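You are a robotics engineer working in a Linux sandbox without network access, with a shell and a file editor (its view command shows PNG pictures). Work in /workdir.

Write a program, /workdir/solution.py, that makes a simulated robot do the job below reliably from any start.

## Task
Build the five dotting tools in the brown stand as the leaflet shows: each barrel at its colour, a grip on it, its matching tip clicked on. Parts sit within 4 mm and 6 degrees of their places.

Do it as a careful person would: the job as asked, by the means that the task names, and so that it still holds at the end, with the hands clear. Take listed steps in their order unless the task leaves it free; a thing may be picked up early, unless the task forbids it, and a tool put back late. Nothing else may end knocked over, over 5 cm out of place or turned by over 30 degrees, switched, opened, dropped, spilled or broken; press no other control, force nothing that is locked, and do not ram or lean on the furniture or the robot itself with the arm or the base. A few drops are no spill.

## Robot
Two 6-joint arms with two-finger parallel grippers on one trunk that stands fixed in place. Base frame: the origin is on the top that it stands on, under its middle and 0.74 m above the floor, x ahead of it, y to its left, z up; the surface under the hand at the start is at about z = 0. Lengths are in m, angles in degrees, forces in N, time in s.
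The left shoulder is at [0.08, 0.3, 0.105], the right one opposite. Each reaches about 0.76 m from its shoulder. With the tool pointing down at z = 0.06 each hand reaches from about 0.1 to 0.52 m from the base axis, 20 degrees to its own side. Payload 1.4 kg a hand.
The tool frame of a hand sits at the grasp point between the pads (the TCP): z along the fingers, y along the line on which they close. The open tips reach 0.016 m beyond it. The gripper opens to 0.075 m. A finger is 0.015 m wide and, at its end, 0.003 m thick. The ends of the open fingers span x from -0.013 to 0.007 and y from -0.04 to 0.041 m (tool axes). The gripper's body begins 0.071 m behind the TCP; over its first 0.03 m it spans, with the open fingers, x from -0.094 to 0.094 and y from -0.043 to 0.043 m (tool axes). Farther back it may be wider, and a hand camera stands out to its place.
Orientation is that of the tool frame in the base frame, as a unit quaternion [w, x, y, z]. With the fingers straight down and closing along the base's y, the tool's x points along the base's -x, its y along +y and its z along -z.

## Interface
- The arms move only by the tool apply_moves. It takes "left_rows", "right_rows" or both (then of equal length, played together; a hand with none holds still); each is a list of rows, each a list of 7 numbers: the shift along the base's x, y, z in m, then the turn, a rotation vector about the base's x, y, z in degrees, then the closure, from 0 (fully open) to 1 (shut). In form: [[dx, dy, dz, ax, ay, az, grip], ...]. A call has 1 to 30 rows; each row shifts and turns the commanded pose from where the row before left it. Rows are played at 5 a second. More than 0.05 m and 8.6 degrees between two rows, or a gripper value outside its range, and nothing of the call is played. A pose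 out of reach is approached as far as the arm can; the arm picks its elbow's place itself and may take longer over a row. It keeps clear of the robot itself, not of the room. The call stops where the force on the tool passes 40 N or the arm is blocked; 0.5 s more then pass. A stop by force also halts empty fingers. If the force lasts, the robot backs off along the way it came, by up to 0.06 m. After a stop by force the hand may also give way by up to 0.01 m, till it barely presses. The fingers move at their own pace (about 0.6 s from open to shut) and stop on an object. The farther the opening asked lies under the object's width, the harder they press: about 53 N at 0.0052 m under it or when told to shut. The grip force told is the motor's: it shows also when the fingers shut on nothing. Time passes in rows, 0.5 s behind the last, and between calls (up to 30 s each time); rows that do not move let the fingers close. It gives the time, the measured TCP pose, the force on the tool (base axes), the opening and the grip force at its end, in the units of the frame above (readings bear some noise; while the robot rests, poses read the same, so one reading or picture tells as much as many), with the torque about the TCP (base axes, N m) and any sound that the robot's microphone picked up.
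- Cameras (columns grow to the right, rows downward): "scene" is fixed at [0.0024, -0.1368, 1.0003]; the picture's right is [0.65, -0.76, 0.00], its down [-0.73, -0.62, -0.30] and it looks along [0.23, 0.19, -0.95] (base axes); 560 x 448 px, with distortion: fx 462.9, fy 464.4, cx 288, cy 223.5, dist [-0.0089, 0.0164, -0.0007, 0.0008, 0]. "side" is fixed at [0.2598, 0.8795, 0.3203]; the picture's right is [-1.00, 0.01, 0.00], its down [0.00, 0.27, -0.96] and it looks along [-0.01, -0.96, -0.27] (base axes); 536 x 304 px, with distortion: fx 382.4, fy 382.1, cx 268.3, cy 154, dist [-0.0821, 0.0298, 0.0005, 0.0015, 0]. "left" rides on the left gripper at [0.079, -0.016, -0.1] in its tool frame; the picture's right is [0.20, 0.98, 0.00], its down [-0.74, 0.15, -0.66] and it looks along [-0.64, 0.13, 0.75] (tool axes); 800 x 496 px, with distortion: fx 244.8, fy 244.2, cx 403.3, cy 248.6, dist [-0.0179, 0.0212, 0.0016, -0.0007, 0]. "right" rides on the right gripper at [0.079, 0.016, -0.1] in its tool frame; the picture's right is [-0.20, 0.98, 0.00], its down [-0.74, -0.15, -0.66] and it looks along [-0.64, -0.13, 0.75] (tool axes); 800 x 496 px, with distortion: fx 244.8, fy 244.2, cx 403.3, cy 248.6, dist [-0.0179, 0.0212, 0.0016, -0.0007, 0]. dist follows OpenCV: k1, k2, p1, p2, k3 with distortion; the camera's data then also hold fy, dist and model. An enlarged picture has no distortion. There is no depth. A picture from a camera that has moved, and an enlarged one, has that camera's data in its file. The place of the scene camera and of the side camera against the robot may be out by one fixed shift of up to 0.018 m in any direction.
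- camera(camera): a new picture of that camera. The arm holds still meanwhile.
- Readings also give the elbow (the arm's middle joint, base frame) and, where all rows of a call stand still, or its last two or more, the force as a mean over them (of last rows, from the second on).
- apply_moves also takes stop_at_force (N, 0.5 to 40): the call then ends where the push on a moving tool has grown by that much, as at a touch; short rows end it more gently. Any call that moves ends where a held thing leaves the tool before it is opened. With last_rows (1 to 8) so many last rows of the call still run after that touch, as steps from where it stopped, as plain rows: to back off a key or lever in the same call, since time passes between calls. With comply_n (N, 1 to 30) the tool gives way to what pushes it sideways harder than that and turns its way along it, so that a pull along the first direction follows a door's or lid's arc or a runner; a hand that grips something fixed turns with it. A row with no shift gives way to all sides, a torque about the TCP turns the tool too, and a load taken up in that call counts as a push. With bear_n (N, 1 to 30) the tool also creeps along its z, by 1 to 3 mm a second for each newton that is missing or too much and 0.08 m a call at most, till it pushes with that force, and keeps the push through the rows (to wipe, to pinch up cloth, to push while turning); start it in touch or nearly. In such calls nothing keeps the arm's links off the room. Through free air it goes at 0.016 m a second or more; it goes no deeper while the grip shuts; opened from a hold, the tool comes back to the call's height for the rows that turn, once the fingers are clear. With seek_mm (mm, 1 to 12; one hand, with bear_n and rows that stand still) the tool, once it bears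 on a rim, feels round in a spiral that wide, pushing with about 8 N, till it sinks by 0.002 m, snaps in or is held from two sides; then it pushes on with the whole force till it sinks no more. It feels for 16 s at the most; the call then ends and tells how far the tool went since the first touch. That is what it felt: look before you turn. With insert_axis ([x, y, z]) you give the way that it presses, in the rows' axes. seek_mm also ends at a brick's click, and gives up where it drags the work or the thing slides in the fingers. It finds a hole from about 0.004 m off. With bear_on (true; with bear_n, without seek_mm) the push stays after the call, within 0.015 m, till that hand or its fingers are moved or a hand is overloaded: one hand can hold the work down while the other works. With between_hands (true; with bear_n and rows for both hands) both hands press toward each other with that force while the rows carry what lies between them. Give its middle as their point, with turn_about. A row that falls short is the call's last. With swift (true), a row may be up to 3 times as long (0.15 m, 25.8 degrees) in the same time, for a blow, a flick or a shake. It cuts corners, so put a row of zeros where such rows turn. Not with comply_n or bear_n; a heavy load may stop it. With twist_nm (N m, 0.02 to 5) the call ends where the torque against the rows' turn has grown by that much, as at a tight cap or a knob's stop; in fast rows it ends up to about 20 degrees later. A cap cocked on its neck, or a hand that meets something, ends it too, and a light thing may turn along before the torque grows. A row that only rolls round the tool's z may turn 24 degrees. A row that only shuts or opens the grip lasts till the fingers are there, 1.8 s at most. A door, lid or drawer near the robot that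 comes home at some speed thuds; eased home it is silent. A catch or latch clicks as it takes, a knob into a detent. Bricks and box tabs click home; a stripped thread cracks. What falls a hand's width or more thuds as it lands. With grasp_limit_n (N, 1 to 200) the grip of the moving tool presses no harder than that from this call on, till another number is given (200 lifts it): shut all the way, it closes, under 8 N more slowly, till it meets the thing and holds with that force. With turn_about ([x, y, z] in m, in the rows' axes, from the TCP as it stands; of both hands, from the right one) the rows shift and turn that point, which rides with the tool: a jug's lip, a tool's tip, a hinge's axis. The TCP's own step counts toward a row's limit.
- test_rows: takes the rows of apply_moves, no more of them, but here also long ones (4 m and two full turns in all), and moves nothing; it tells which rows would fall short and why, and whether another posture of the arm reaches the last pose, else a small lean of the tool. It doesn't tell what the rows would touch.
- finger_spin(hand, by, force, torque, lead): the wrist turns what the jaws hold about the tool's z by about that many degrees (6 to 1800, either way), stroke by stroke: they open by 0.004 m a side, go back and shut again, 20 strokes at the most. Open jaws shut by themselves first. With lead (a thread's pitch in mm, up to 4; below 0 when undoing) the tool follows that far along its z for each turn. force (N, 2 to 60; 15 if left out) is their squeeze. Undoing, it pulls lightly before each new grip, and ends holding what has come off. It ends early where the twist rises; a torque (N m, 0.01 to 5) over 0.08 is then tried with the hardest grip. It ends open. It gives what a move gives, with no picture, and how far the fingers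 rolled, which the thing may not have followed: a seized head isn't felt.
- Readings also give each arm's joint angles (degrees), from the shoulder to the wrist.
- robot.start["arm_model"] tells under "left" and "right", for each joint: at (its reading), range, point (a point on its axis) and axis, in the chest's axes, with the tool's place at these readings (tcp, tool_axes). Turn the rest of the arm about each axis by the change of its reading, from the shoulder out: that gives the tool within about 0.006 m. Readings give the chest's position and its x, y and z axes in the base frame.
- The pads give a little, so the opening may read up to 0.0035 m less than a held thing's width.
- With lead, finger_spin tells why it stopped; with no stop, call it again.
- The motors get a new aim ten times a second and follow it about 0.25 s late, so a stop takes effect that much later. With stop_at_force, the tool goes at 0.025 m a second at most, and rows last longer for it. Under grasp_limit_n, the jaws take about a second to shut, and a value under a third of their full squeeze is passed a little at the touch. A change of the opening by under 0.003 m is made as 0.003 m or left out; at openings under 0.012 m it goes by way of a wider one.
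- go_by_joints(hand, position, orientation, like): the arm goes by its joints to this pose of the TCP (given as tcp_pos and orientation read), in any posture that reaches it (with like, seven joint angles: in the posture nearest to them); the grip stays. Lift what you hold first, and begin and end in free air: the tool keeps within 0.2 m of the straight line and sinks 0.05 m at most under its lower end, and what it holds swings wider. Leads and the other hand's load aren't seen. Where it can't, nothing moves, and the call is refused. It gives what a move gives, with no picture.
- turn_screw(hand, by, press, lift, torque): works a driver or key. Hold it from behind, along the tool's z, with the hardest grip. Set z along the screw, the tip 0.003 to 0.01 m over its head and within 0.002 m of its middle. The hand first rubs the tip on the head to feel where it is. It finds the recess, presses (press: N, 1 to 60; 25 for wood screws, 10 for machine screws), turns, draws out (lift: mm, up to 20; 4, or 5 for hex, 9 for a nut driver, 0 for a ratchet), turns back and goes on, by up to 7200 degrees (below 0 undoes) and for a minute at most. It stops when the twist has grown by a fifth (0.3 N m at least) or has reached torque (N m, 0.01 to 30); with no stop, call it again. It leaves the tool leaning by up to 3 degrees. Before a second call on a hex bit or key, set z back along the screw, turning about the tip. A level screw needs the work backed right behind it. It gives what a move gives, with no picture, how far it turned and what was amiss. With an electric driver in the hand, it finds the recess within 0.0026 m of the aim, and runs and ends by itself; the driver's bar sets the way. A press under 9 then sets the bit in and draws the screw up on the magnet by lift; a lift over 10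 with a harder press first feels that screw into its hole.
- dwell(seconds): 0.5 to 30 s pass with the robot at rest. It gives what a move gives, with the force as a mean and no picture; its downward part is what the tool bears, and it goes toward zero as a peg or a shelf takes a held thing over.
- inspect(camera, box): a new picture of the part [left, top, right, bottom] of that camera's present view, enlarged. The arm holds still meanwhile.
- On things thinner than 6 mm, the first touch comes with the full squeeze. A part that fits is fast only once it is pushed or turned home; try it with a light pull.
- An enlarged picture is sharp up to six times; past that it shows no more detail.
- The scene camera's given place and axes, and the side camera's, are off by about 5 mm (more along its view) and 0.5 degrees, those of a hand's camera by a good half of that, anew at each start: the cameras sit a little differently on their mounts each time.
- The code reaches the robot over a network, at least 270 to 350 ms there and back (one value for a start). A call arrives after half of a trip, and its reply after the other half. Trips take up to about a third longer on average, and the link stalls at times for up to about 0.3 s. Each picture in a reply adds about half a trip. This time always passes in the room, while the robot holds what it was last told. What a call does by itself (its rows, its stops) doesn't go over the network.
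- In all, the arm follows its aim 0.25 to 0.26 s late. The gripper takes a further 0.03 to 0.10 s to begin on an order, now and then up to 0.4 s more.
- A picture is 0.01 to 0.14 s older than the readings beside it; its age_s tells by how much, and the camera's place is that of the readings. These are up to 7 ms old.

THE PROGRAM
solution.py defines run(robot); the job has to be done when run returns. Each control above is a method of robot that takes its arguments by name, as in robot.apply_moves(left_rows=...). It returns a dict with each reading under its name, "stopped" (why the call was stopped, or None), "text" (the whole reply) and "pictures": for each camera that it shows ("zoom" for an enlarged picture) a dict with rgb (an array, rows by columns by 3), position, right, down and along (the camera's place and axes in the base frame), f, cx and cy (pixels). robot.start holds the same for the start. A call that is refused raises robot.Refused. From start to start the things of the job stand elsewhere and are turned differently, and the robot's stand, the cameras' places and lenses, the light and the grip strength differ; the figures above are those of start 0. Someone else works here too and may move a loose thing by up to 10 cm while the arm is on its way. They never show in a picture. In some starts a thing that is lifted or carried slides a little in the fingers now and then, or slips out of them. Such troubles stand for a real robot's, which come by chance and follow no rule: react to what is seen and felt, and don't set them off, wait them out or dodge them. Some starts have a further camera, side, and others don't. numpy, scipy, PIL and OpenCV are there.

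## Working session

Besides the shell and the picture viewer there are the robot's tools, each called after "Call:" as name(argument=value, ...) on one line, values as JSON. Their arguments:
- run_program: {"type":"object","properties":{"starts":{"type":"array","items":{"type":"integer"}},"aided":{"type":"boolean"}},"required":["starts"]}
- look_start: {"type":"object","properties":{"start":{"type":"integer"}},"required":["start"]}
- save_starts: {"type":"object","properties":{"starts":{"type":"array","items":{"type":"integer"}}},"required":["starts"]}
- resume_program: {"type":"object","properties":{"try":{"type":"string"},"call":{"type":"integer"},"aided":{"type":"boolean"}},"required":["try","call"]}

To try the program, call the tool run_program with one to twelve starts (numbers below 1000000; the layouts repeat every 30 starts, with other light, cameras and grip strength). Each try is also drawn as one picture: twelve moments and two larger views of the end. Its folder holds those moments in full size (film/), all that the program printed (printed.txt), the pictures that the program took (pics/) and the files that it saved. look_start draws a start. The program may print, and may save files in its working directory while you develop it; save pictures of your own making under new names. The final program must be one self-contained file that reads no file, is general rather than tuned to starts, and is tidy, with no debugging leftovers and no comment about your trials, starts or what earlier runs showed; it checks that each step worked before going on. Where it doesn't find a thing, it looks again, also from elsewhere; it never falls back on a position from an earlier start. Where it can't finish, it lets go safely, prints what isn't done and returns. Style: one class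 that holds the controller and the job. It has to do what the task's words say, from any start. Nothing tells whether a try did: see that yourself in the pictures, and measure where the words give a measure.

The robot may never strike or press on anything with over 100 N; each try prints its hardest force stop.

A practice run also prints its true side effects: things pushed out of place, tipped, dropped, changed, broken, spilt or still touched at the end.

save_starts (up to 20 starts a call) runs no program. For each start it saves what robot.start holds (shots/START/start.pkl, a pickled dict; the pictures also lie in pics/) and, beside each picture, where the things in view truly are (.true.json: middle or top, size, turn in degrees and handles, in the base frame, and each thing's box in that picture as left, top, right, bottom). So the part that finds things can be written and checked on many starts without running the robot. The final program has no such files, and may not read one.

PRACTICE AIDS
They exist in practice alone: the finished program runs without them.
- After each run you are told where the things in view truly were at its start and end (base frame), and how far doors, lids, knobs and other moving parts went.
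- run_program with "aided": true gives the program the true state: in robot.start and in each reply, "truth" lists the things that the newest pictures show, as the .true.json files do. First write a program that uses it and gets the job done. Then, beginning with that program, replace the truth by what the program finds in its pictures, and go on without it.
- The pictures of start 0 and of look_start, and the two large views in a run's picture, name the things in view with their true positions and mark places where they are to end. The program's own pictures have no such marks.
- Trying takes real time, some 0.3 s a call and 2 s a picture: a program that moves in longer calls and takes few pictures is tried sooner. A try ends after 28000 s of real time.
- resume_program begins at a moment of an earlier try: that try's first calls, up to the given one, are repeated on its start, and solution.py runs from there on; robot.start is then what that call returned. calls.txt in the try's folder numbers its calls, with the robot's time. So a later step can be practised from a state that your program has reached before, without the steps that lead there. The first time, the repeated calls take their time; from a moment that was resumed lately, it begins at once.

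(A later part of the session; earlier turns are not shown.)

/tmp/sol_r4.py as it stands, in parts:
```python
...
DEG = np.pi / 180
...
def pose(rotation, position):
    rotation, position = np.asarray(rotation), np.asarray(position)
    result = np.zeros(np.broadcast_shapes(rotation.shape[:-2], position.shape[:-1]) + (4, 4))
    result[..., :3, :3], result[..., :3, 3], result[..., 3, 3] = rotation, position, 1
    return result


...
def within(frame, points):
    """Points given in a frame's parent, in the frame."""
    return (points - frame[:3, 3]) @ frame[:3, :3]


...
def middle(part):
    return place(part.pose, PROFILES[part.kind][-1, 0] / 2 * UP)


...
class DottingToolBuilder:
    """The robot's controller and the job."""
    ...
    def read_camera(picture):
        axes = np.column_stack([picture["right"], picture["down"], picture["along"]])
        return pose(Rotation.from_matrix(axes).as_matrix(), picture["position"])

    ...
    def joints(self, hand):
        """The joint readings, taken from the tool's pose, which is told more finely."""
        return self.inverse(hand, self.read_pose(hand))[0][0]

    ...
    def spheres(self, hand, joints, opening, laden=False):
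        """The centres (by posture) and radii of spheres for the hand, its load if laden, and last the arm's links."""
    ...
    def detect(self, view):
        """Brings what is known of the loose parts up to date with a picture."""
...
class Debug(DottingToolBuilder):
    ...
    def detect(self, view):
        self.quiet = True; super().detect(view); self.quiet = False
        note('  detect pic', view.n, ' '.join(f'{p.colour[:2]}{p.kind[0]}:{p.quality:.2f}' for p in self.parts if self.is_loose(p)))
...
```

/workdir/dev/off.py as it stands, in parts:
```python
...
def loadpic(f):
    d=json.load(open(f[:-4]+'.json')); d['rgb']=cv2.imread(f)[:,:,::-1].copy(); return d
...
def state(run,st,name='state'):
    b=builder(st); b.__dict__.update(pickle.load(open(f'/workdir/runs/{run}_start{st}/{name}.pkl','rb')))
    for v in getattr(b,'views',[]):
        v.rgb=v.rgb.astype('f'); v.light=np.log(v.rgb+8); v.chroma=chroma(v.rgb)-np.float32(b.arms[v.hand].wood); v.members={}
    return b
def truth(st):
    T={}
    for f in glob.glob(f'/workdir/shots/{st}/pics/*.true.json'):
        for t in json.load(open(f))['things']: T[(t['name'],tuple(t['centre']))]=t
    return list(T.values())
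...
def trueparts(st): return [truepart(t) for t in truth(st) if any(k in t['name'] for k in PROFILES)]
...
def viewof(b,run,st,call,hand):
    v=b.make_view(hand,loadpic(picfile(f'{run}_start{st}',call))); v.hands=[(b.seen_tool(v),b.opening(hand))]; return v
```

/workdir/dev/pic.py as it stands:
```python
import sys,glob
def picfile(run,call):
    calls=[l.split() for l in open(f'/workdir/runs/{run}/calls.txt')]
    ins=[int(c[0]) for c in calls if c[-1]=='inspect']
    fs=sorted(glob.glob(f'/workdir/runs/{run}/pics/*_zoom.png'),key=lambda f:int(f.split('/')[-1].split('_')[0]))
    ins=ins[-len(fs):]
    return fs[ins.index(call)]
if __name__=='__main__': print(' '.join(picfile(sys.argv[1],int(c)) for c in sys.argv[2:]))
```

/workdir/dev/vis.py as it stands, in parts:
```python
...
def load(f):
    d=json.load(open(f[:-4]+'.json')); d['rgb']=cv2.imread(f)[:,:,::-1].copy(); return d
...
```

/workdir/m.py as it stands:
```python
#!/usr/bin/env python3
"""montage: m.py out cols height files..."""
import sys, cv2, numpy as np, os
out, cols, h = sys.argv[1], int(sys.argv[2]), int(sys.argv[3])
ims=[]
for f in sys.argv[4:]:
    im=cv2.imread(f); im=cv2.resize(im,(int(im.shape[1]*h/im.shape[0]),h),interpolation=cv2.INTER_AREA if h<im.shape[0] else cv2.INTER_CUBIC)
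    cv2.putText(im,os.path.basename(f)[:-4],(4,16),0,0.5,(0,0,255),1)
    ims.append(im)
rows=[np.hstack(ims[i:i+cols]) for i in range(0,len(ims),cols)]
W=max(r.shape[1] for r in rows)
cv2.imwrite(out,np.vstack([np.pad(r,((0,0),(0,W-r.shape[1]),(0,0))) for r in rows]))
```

```bash
cd /workdir; grep -c "out of reach" runs/01[79]_start*/notes.txt; grep -h "out of reach" runs/01[79]_start*/notes.txt | grep -o '(row [0-9]*: [^;]*; short by [0-9.]* m and [0-9.]* degrees' | sed 's/row [0-9]*//' | sort | uniq -c | sort -rn | head -20; cat > /tmp/a.py <<'E'
exec(open('/workdir/dev/off.py').read())
b=state('019',5,'st728'); print({k:v for k,v in b.readings.items() if k.startswith('right') or 'text' in k})
print(b.joints('right')/DEG, b.arms['right'].limits.T/DEG)
for p in b.parts:
    if not p.seat: print(p.kind,p.colour,middle(p)*1000,p.pose[:3,2],p.quality)
c,r=b.spheres('right',b.joints('right'),.075); print(c[0,-13:]*1000)
b=state('019',5,'st704')
E
python3 /tmp/a.py; python3 m.py v/a.png 2 600 shots/5/pics/000_scene.png $(python3 dev/pic.py 019_start5 $(awk '$1>728 && $NF=="inspect"{print $1; exit}' runs/019_start5/calls.txt))
```

```text
runs/017_start0/notes.txt:0
runs/017_start1/notes.txt:0
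runs/017_start2/notes.txt:0
runs/019_start3/notes.txt:0
runs/019_start4/notes.txt:0
runs/019_start5/notes.txt:28
     17 (: the arm would meet the robot's body; short by 0.007 m and 0.0 degrees
      5 (: the arm would meet the robot's body; short by 0.008 m and 0.0 degrees
      2 (: the arm would meet the other arm; short by 0.006 m and 4.0 degrees
      1 (: the arm would meet the other arm; short by 0.011 m and 4.0 degrees
      1 (: the arm would meet the other arm; short by 0.01 m and 4.0 degrees
      1 (: the arm would meet the other arm; short by 0.005 m and 7.0 degrees
      1 (: the arm would meet the other arm; short by 0.005 m and 3.0 degrees
{'text': "t: 1302.1\nleft_tcp_pos: [0.1625, 0.0753, 0.1444]\nleft_orientation: [-0.087, -0.371, 0.921, -0.078]\nleft_wrist_force: [-0.8, 0.3, -0.8]\nleft_ft_torque: [-0.01, -0.03, 0.01]\nleft_opening: 0.0749\nleft_grip_force: 0.1\nleft_joint angles: [46.9, -12.8, 0.0, 114.8, 73.1, 77.5, 91.3]\nleft_elbow: [0.0339, 0.3281, 0.3632]\nright_tcp_pos: [0.3247, -0.4224, 0.0915]\nright_orientation: [-0.071, 0.795, 0.584, 0.147]\nright_wrist_force: [0.0, -0.1, -0.5]\nright_ft_torque: [-0.02, 0.0, 0.02]\nright_opening: 0.0749\nright_grip_force: 0.0\nright_joint angles: [-42.7, 10.8, 0.0, 105.6, 68.4, 71.8, 63.9]\nright_elbow: [0.1111, -0.3469, 0.3641]\nright joints allow a turn about the tool's z of: [50.0, -190.0]\nthe right forearm leant on something, up to 22 N\nchest position: [-0.0001, 0.0, 0.1051]\nchest axes: [[1.0, -0.0001, 0.0], [0.0001, 1.0, 0.0], [0.0, 0.0, 1.0]]\nstops so far: 1\nstopped in row 15 (right hand): the arm was blocked; the commanded pose is now the measured one", 'right_tcp_pos': [0.3247, -0.4224, 0.0915], 'right_orientation': [-0.071, 0.795, 0.584, 0.147], 'right_wrist_force': [0.0, -0.1, -0.5], 'right_ft_torque':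 [-0.02, 0.0, 0.02], 'right_opening': 0.0749, 'right_grip_force': 0.0, 'right_joint angles': [-42.7, 10.8, 0.0, 105.6, 68.4, 71.8, 63.9], 'right_elbow': [0.1111, -0.3469, 0.3641], "right joints allow a turn about the tool's z of": [50.0, -190.0], 'right_mean force': [-0.25, 0.58, -0.27], 'right hand out of reach, approached as far as the arm can': 'row 1 (row 1: the arm would meet the other arm; short by 0.006 m and 4.0 degrees)'}
[-42.65  10.9  105.61  68.44  71.85  63.96] [[-148.  -88.    2.  -88.    2. -118.]
 [ 173.  118.  175.   88.  178.  118.]]
grip white [-34.54 -42.38   6.93] [-1.   -0.02 -0.  ] 0.6467627286911011
grip white [321.51 -42.48  24.03] [-0. -0.  1.] 0.9487179517745972
grip white [141.26 -88.64   7.07] [0.01 1.   0.01] 0.6402297019958496
tip yellow [ 126.03 -103.64    7.  ] [ 0.94 -0.34 -0.03] 0.8904109589041096
tip purple [ 230.67 -204.35   21.54] [ 0. -0.  1.] 0.9886363636363636
[[ 359.3  -381.77  215.86]
 [ 328.34 -535.66  222.01]
 [ 309.32 -517.87  301.71]
 [ 273.45 -484.44  313.62]
 [ 237.58 -451.02  325.54]
 [ 201.71 -417.6   337.45]
 [ 165.83 -384.17  349.36]
 [ 129.96 -350.75  361.27]
 [ 122.12 -343.44  309.56]
 [ 114.27 -336.12  257.85]
 [ 106.42 -328.81  206.15]
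 [  98.57 -321.5   154.44]
 [  90.72 -314.19  102.73]]
```

View /workdir/v/a.png

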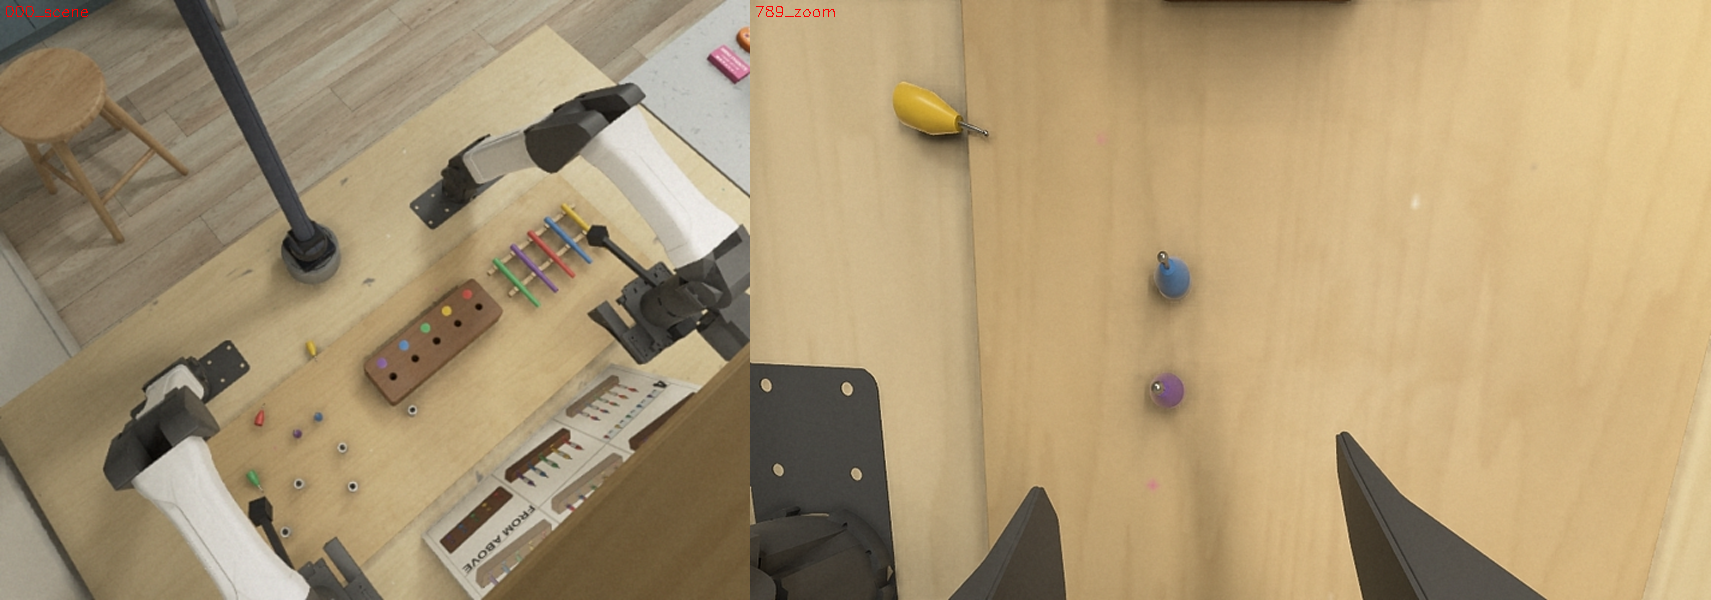

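```bash
cd /workdir; ls shots | tr '\n' ' '; python3 m.py v/a.png 6 230 $(for s in $(seq 0 29); do echo shots/$s/pics/000_scene.png; done); python3 - <<'E'
import json,glob,collections
c=collections.defaultdict(list)
for s in range(30):
    for f in glob.glob(f'/workdir/shots/{s}/pics/*.true.json'):
        for t in json.load(open(f))['things']:
            if not any(k in t['name'] for k in ('barrel','grip','tip')): c[t['name']].append((s,tuple(t.get('centre',t.get('top',())))))
for k,v in c.items(): print(k,len(set(v)),sorted(set(v))[:4])
E
```

```text
0 1 10 11 12 13 14 15 16 17 18 19 2 20 21 22 23 24 25 26 27 28 29 3 4 5 6 7 8 9 tool work board 27 [(0, (0.348, 0.059, 0.012)), (1, (0.348, 0.109, 0.012)), (2, (0.348, 0.109, 0.012)), (3, (0.348, 0.009, 0.012))]
brown tool stand 1 [(6, (0.308, -0.041, 0.029))]
tool set leaflet 3 [(8, (0.562, -0.051, 0.133)), (10, (0.563, 0.091, 0.133)), (15, (0.565, -0.043, 0.133))]
```

View /workdir/v/a.png

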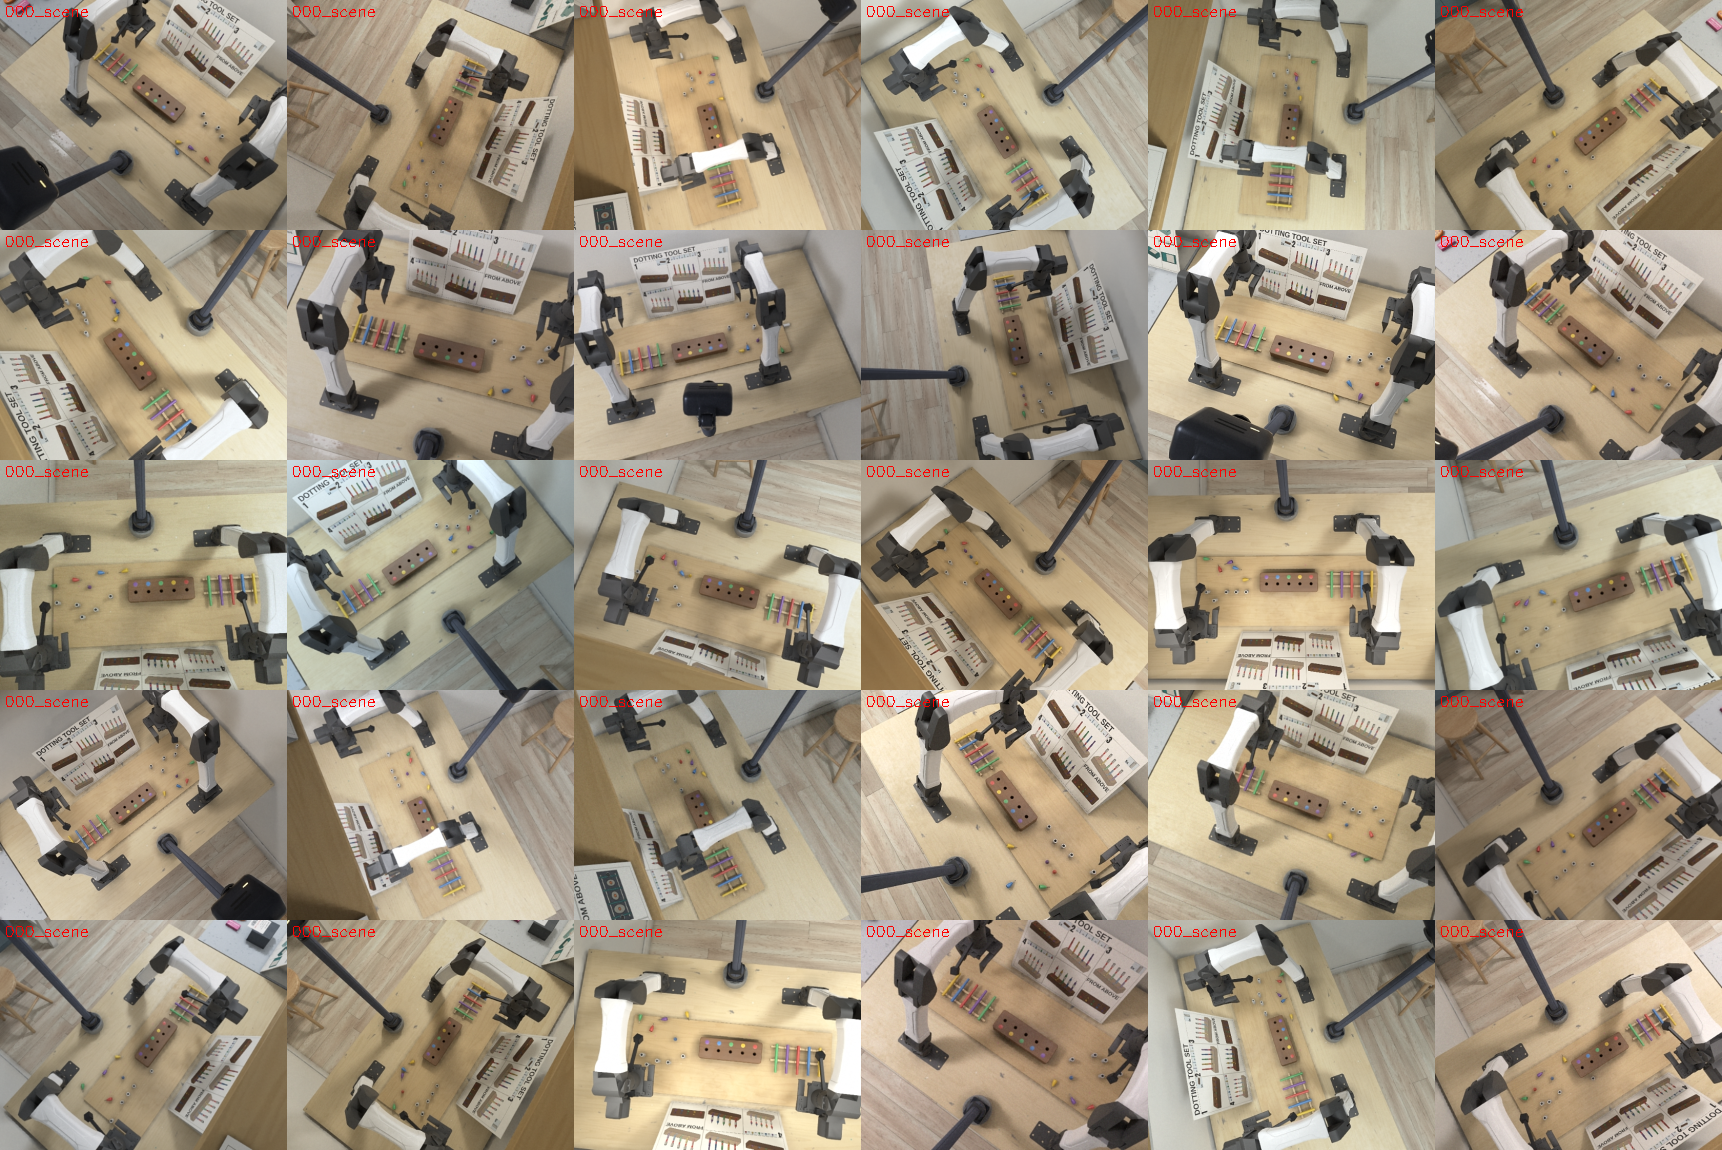

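```bash
cd /workdir; cat > /tmp/a.py <<'E'
exec(open('/workdir/dev/off.py').read())
def board(s):
    for t in truth(s):
        if 'board' in t['name']: return np.array(t['centre'])
B={s:board(s) for s in range(30)}; print({s:tuple(v[:2]) for s,v in B.items() if v is not None})
def rect(s,z):
    p=loadpic(f'/workdir/shots/{s}/pics/000_scene.png'); cam=DottingToolBuilder.read_camera(p)
    u,v=np.meshgrid(np.arange(900),np.arange(500)); P=np.stack([0.5-v*.002+B[s][0],0.9-u*.002+B[s][1],0*u+z],-1)
    l=within(cam,P); px=l[...,:2]/l[...,2:]*p['f']+(p['cx'],p['cy'])
    return cv2.remap(p['rgb'][:,:,::-1].copy(),px.astype('f'),None,cv2.INTER_LINEAR)
ims=np.array([rect(s,0) for s in B if B[s] is not None]).astype('f'); ims[ims.sum(-1)==0]=np.nan
m=np.nan_to_num(np.nanmedian(ims,0)).astype('uint8'); m=np.ascontiguousarray(m)
for k in range(0,900,50): cv2.line(m,(k,0),(k,8),(0,0,255)); cv2.putText(m,f'{.9-k*.002:.1f}',(k-12,20),0,.35,(0,0,255))
for k in range(0,500,50): cv2.line(m,(0,k),(8,k),(0,0,255)); cv2.putText(m,f'{.5-k*.002:.1f}',(10,k+4),0,.35,(0,0,255))
side=[cv2.resize(cv2.imread(f),(450,255)) for f in sorted(glob.glob('/workdir/shots/*/pics/000_side.png'))[:4]]
R=np.vstack([np.hstack(side[:2]),np.hstack(side[2:4])])[:500]
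cv2.imwrite('/workdir/v/a.png',np.hstack([m,R]))
E
python3 /tmp/a.py 2>/dev/null
```

```text
{0: (np.float64(0.348), np.float64(0.059)), 1: (np.float64(0.348), np.float64(0.109)), 2: (np.float64(0.348), np.float64(0.109)), 3: (np.float64(0.348), np.float64(0.009)), 4: (np.float64(0.348), np.float64(0.109)), 5: (np.float64(0.298), np.float64(0.059)), 7: (np.float64(0.348), np.float64(0.009)), 8: (np.float64(0.298), np.float64(-0.041)), 9: (np.float64(0.348), np.float64(0.109)), 11: (np.float64(0.348), np.float64(0.109)), 12: (np.float64(0.298), np.float64(0.059)), 13: (np.float64(0.348), np.float64(0.009)), 14: (np.float64(0.348), np.float64(0.009)), 16: (np.float64(0.348), np.float64(0.009)), 17: (np.float64(0.298), np.float64(0.059)), 18: (np.float64(0.298), np.float64(0.009)), 19: (np.float64(0.298), np.float64(0.159)), 20: (np.float64(0.348), np.float64(0.109)), 21: (np.float64(0.348), np.float64(0.109)), 22: (np.float64(0.348), np.float64(0.109)), 23: (np.float64(0.298), np.float64(0.109)), 24: (np.float64(0.348), np.float64(0.109)), 25: (np.float64(0.298), np.float64(0.059)), 26: (np.float64(0.348), np.float64(0.009)), 27: (np.float64(0.348), np.float64(0.009)), 28: (np.float64(0.298), np.float64(-0.041)), 29: (np.float64(0.298), np.float64(0.059))}
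```

View /workdir/v/a.png

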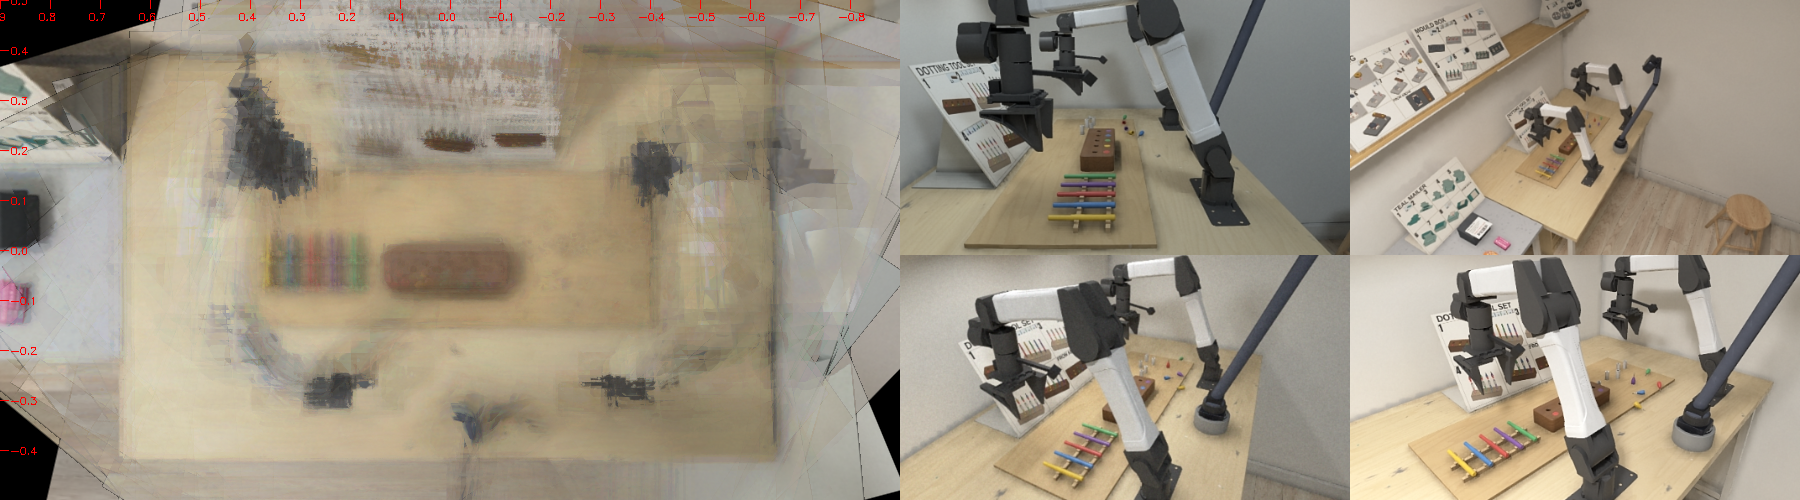

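```bash
cd /workdir; f=$(ls shots/*/pics/000_side.png | sed -n 2p); echo $f; cat ${f%.png}.json; python3 -c "
import cv2;i=cv2.imread('$f');print(i.shape);cv2.imwrite('v/a.png',cv2.resize(i,None,fx=2,fy=2,interpolation=cv2.INTER_CUBIC))"
```

```text
shots/1/pics/000_side.png
{"position": [-0.4985, 1.573, 1.4415], "right": [-0.8835, -0.4684, 0.0], "down": [-0.2885, 0.5441, -0.7879], "along": [0.3691, -0.6961, -0.6158], "f": 382.4, "cx": 268.3, "cy": 154.0, "fy": 382.1, "dist": [-0.0821, 0.0298, 0.0005, 0.0015, 0], "model": "radial", "age_s": 0.032}(304, 536, 3)
```

View /workdir/v/a.png

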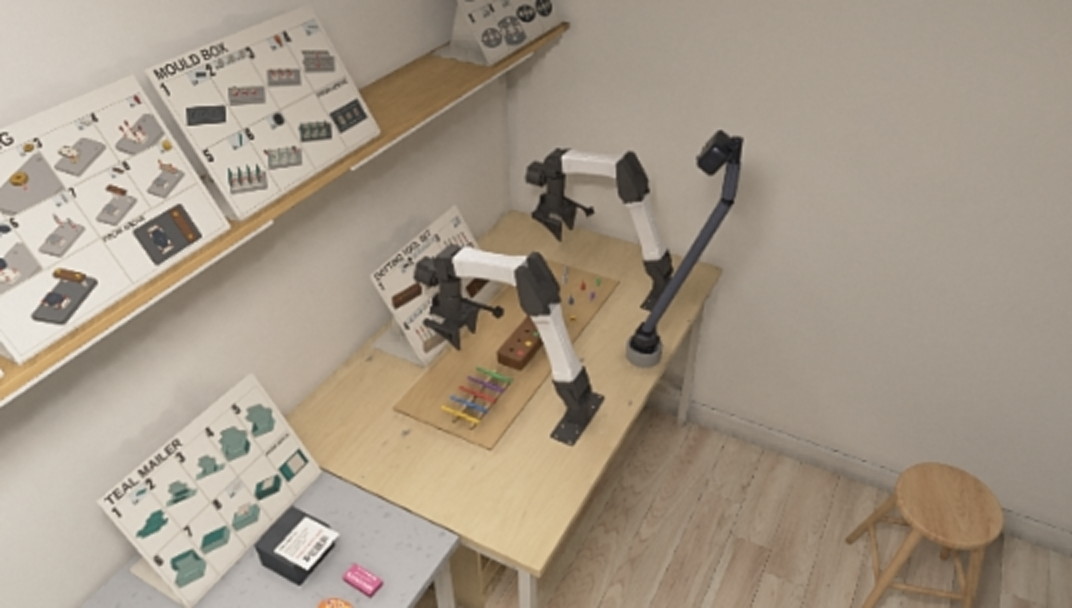

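```bash
cd /workdir; python3 - <<'E'
import json,numpy as np,cv2
d=json.load(open('shots/1/pics/000_side.json')); R=np.array([d['right'],d['down'],d['along']]).T; o=np.array(d['position'])
K=np.array([[d['f'],0,d['cx']],[0,d['fy'],d['cy']],[0,0,1]])
def ray(u,v): p=cv2.undistortPoints(np.array([[[u/2,v/2]]],float),K,np.array(d['dist']))[0,0]; return R@np.r_[p,1]
def at(u,v,k,val): r=ray(u,v); return (o+r*(val-o[k])/r[k]-[.348,.109,0]).round(3)
print('shelf corner',at(568,27,1,.109-.66)); print('table far corner',at(512,211,2,0),'near right',at(722,270,2,0),'near left',at(537,572,2,0))
print('wall floor',at(800,440,2,-.74),at(1000,510,2,-.74)); print('corner high',at(508,100,1,.109-.66))
print('leaflet',at(425,366,2,0),at(372,275,1,.109+.21))
E
```

```text
shelf corner [ 0.172 -0.66   0.695]
table far corner [ 0.368 -0.633  0.   ] near right [-0.425 -0.63   0.   ] near left [-0.412  0.644  0.   ]
wall floor [-0.813 -0.749 -0.74 ] [-1.531 -0.744 -0.74 ]
corner high [ 0.389 -0.66   0.415]
leaflet [0.17  0.214 0.   ] [0.315 0.21  0.262]
```

```bash
cd /workdir; cat /tmp/ed.py; cat > dev/d7.py <<'E'
exec(open('/workdir/dev/off.py').read())
runs=[a.split(':') for a in sys.argv[1:]]
for run,st in runs:
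    st=int(st); notes=open(f'/workdir/runs/{run}_start{st}/notes.txt').read().split('\n')
    first=min(int(f.split('/st')[-1][:-4]) for f in glob.glob(f'/workdir/runs/{run}_start{st}/st*.pkl'))
    b=state(run,st,f'st{first}'); b.parts=[]; hand=None; T=trueparts(st); t0=time.process_time()
    for l in notes:
        w=l.split()
        if w and w[0].startswith('#'): hand={'l':'left','r':'right'}[w[2]]
        if w and w[0]=='ADVANCE': break
        if w and w[0]=='detect':
            b.readings[hand+'_opening']=.075; b.detect(viewof(b,run,st,int(w[2]),hand))
    out=[]
    for p in b.parts:
        t=min(T,key=lambda t:np.linalg.norm(middle(t)-middle(p))); d=np.linalg.norm(middle(t)-middle(p))*1000
        a=np.degrees(np.arccos(np.clip(abs(t.pose[:3,2]@p.pose[:3,2]) if p.kind=='grip' else t.pose[:3,2]@p.pose[:3,2],-1,1)))
        out.append(f'{p.colour[:2]}{p.kind[0]}:{p.quality:.2f}'+(f'(!d{d:.0f} a{a:.0f})' if d>7 or a>12 or t.colour!=p.colour else ''))
    print(run,st,len(b.parts),' '.join(out),f'{time.process_time()-t0:.0f}s')
E
python3 dev/d7.py 017:0 017:1 017:2 019:3 019:4 019:5
```

```text
def sub(p, a, b):
    s=open(p).read(); assert a in s, (p, a); open(p,'w').write(s.replace(a,b))
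def cut(p, a, b, new):
    s=open(p).read(); i=s.index(a); j=s.index(b,i) if b else len(s); open(p,'w').write(s[:i]+new+s[j:])
H,A,V,M,C,P,L,D,J,G=('/workdir/src/'+n+'.py' for n in '00_head 10_arm 20_vision 30_motion 40_calibrate 50_parts 60_plan 70_handle 80_job 90_debug'.split())
017 0 15 grt:1.00 whg:0.92(!d8 a90) whg:0.87 whg:0.99 whg:0.86(!d7 a1) whg:0.94 blt:1.00(!d15 a81) put:1.00 yet:0.99(!d11 a6) ret:1.00(!d7 a1) grb:0.91 blb:0.91 yeb:0.90(!d9 a2) pub:0.87 reb:0.86 7s
017 1 15 whg:0.95 grt:0.88 ret:0.85 put:0.91 whg:1.00 whg:0.94 whg:0.97 whg:0.90 yet:1.00 blt:0.71 yeb:0.90 pub:0.89 blb:0.88 reb:0.88 grb:0.87 7s
017 2 16 grt:0.83(!d12 a81) whg:0.82(!d7 a90) ret:0.65(!d8 a0) put:0.85 whg:0.91 whg:0.88 whg:0.76 whg:0.92 blt:0.95 yet:0.95(!d10 a11) grb:0.93 yeb:0.90 blb:0.89 pub:0.89 reb:0.88 whg:0.71(!d205 a89) 7s
019 3 15 put:0.99(!d13 a127) grt:0.95 whg:0.94 whg:0.95 ret:1.00(!d10 a41) whg:0.96 whg:0.89 blt:0.71 yet:1.00 whg:0.90 yeb:0.95 grb:0.91 blb:0.91 reb:0.87 pub:0.87 6s
019 4 15 whg:0.98 grt:0.97 put:0.83 whg:0.90 whg:0.89 whg:0.82 whg:0.93 ret:0.93 yet:0.88 blt:0.79 yeb:0.91 grb:0.90 pub:0.89 reb:0.88 blb:0.88 6s
019 5 14 whg:0.94 whg:0.99 whg:0.99 blt:0.84 whg:0.89 yet:0.91(!d7 a25) put:0.77 ret:0.88(!d7 a40) grt:0.97 yeb:0.96 blb:0.92 grb:0.88 pub:0.88 reb:0.87 6s
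```

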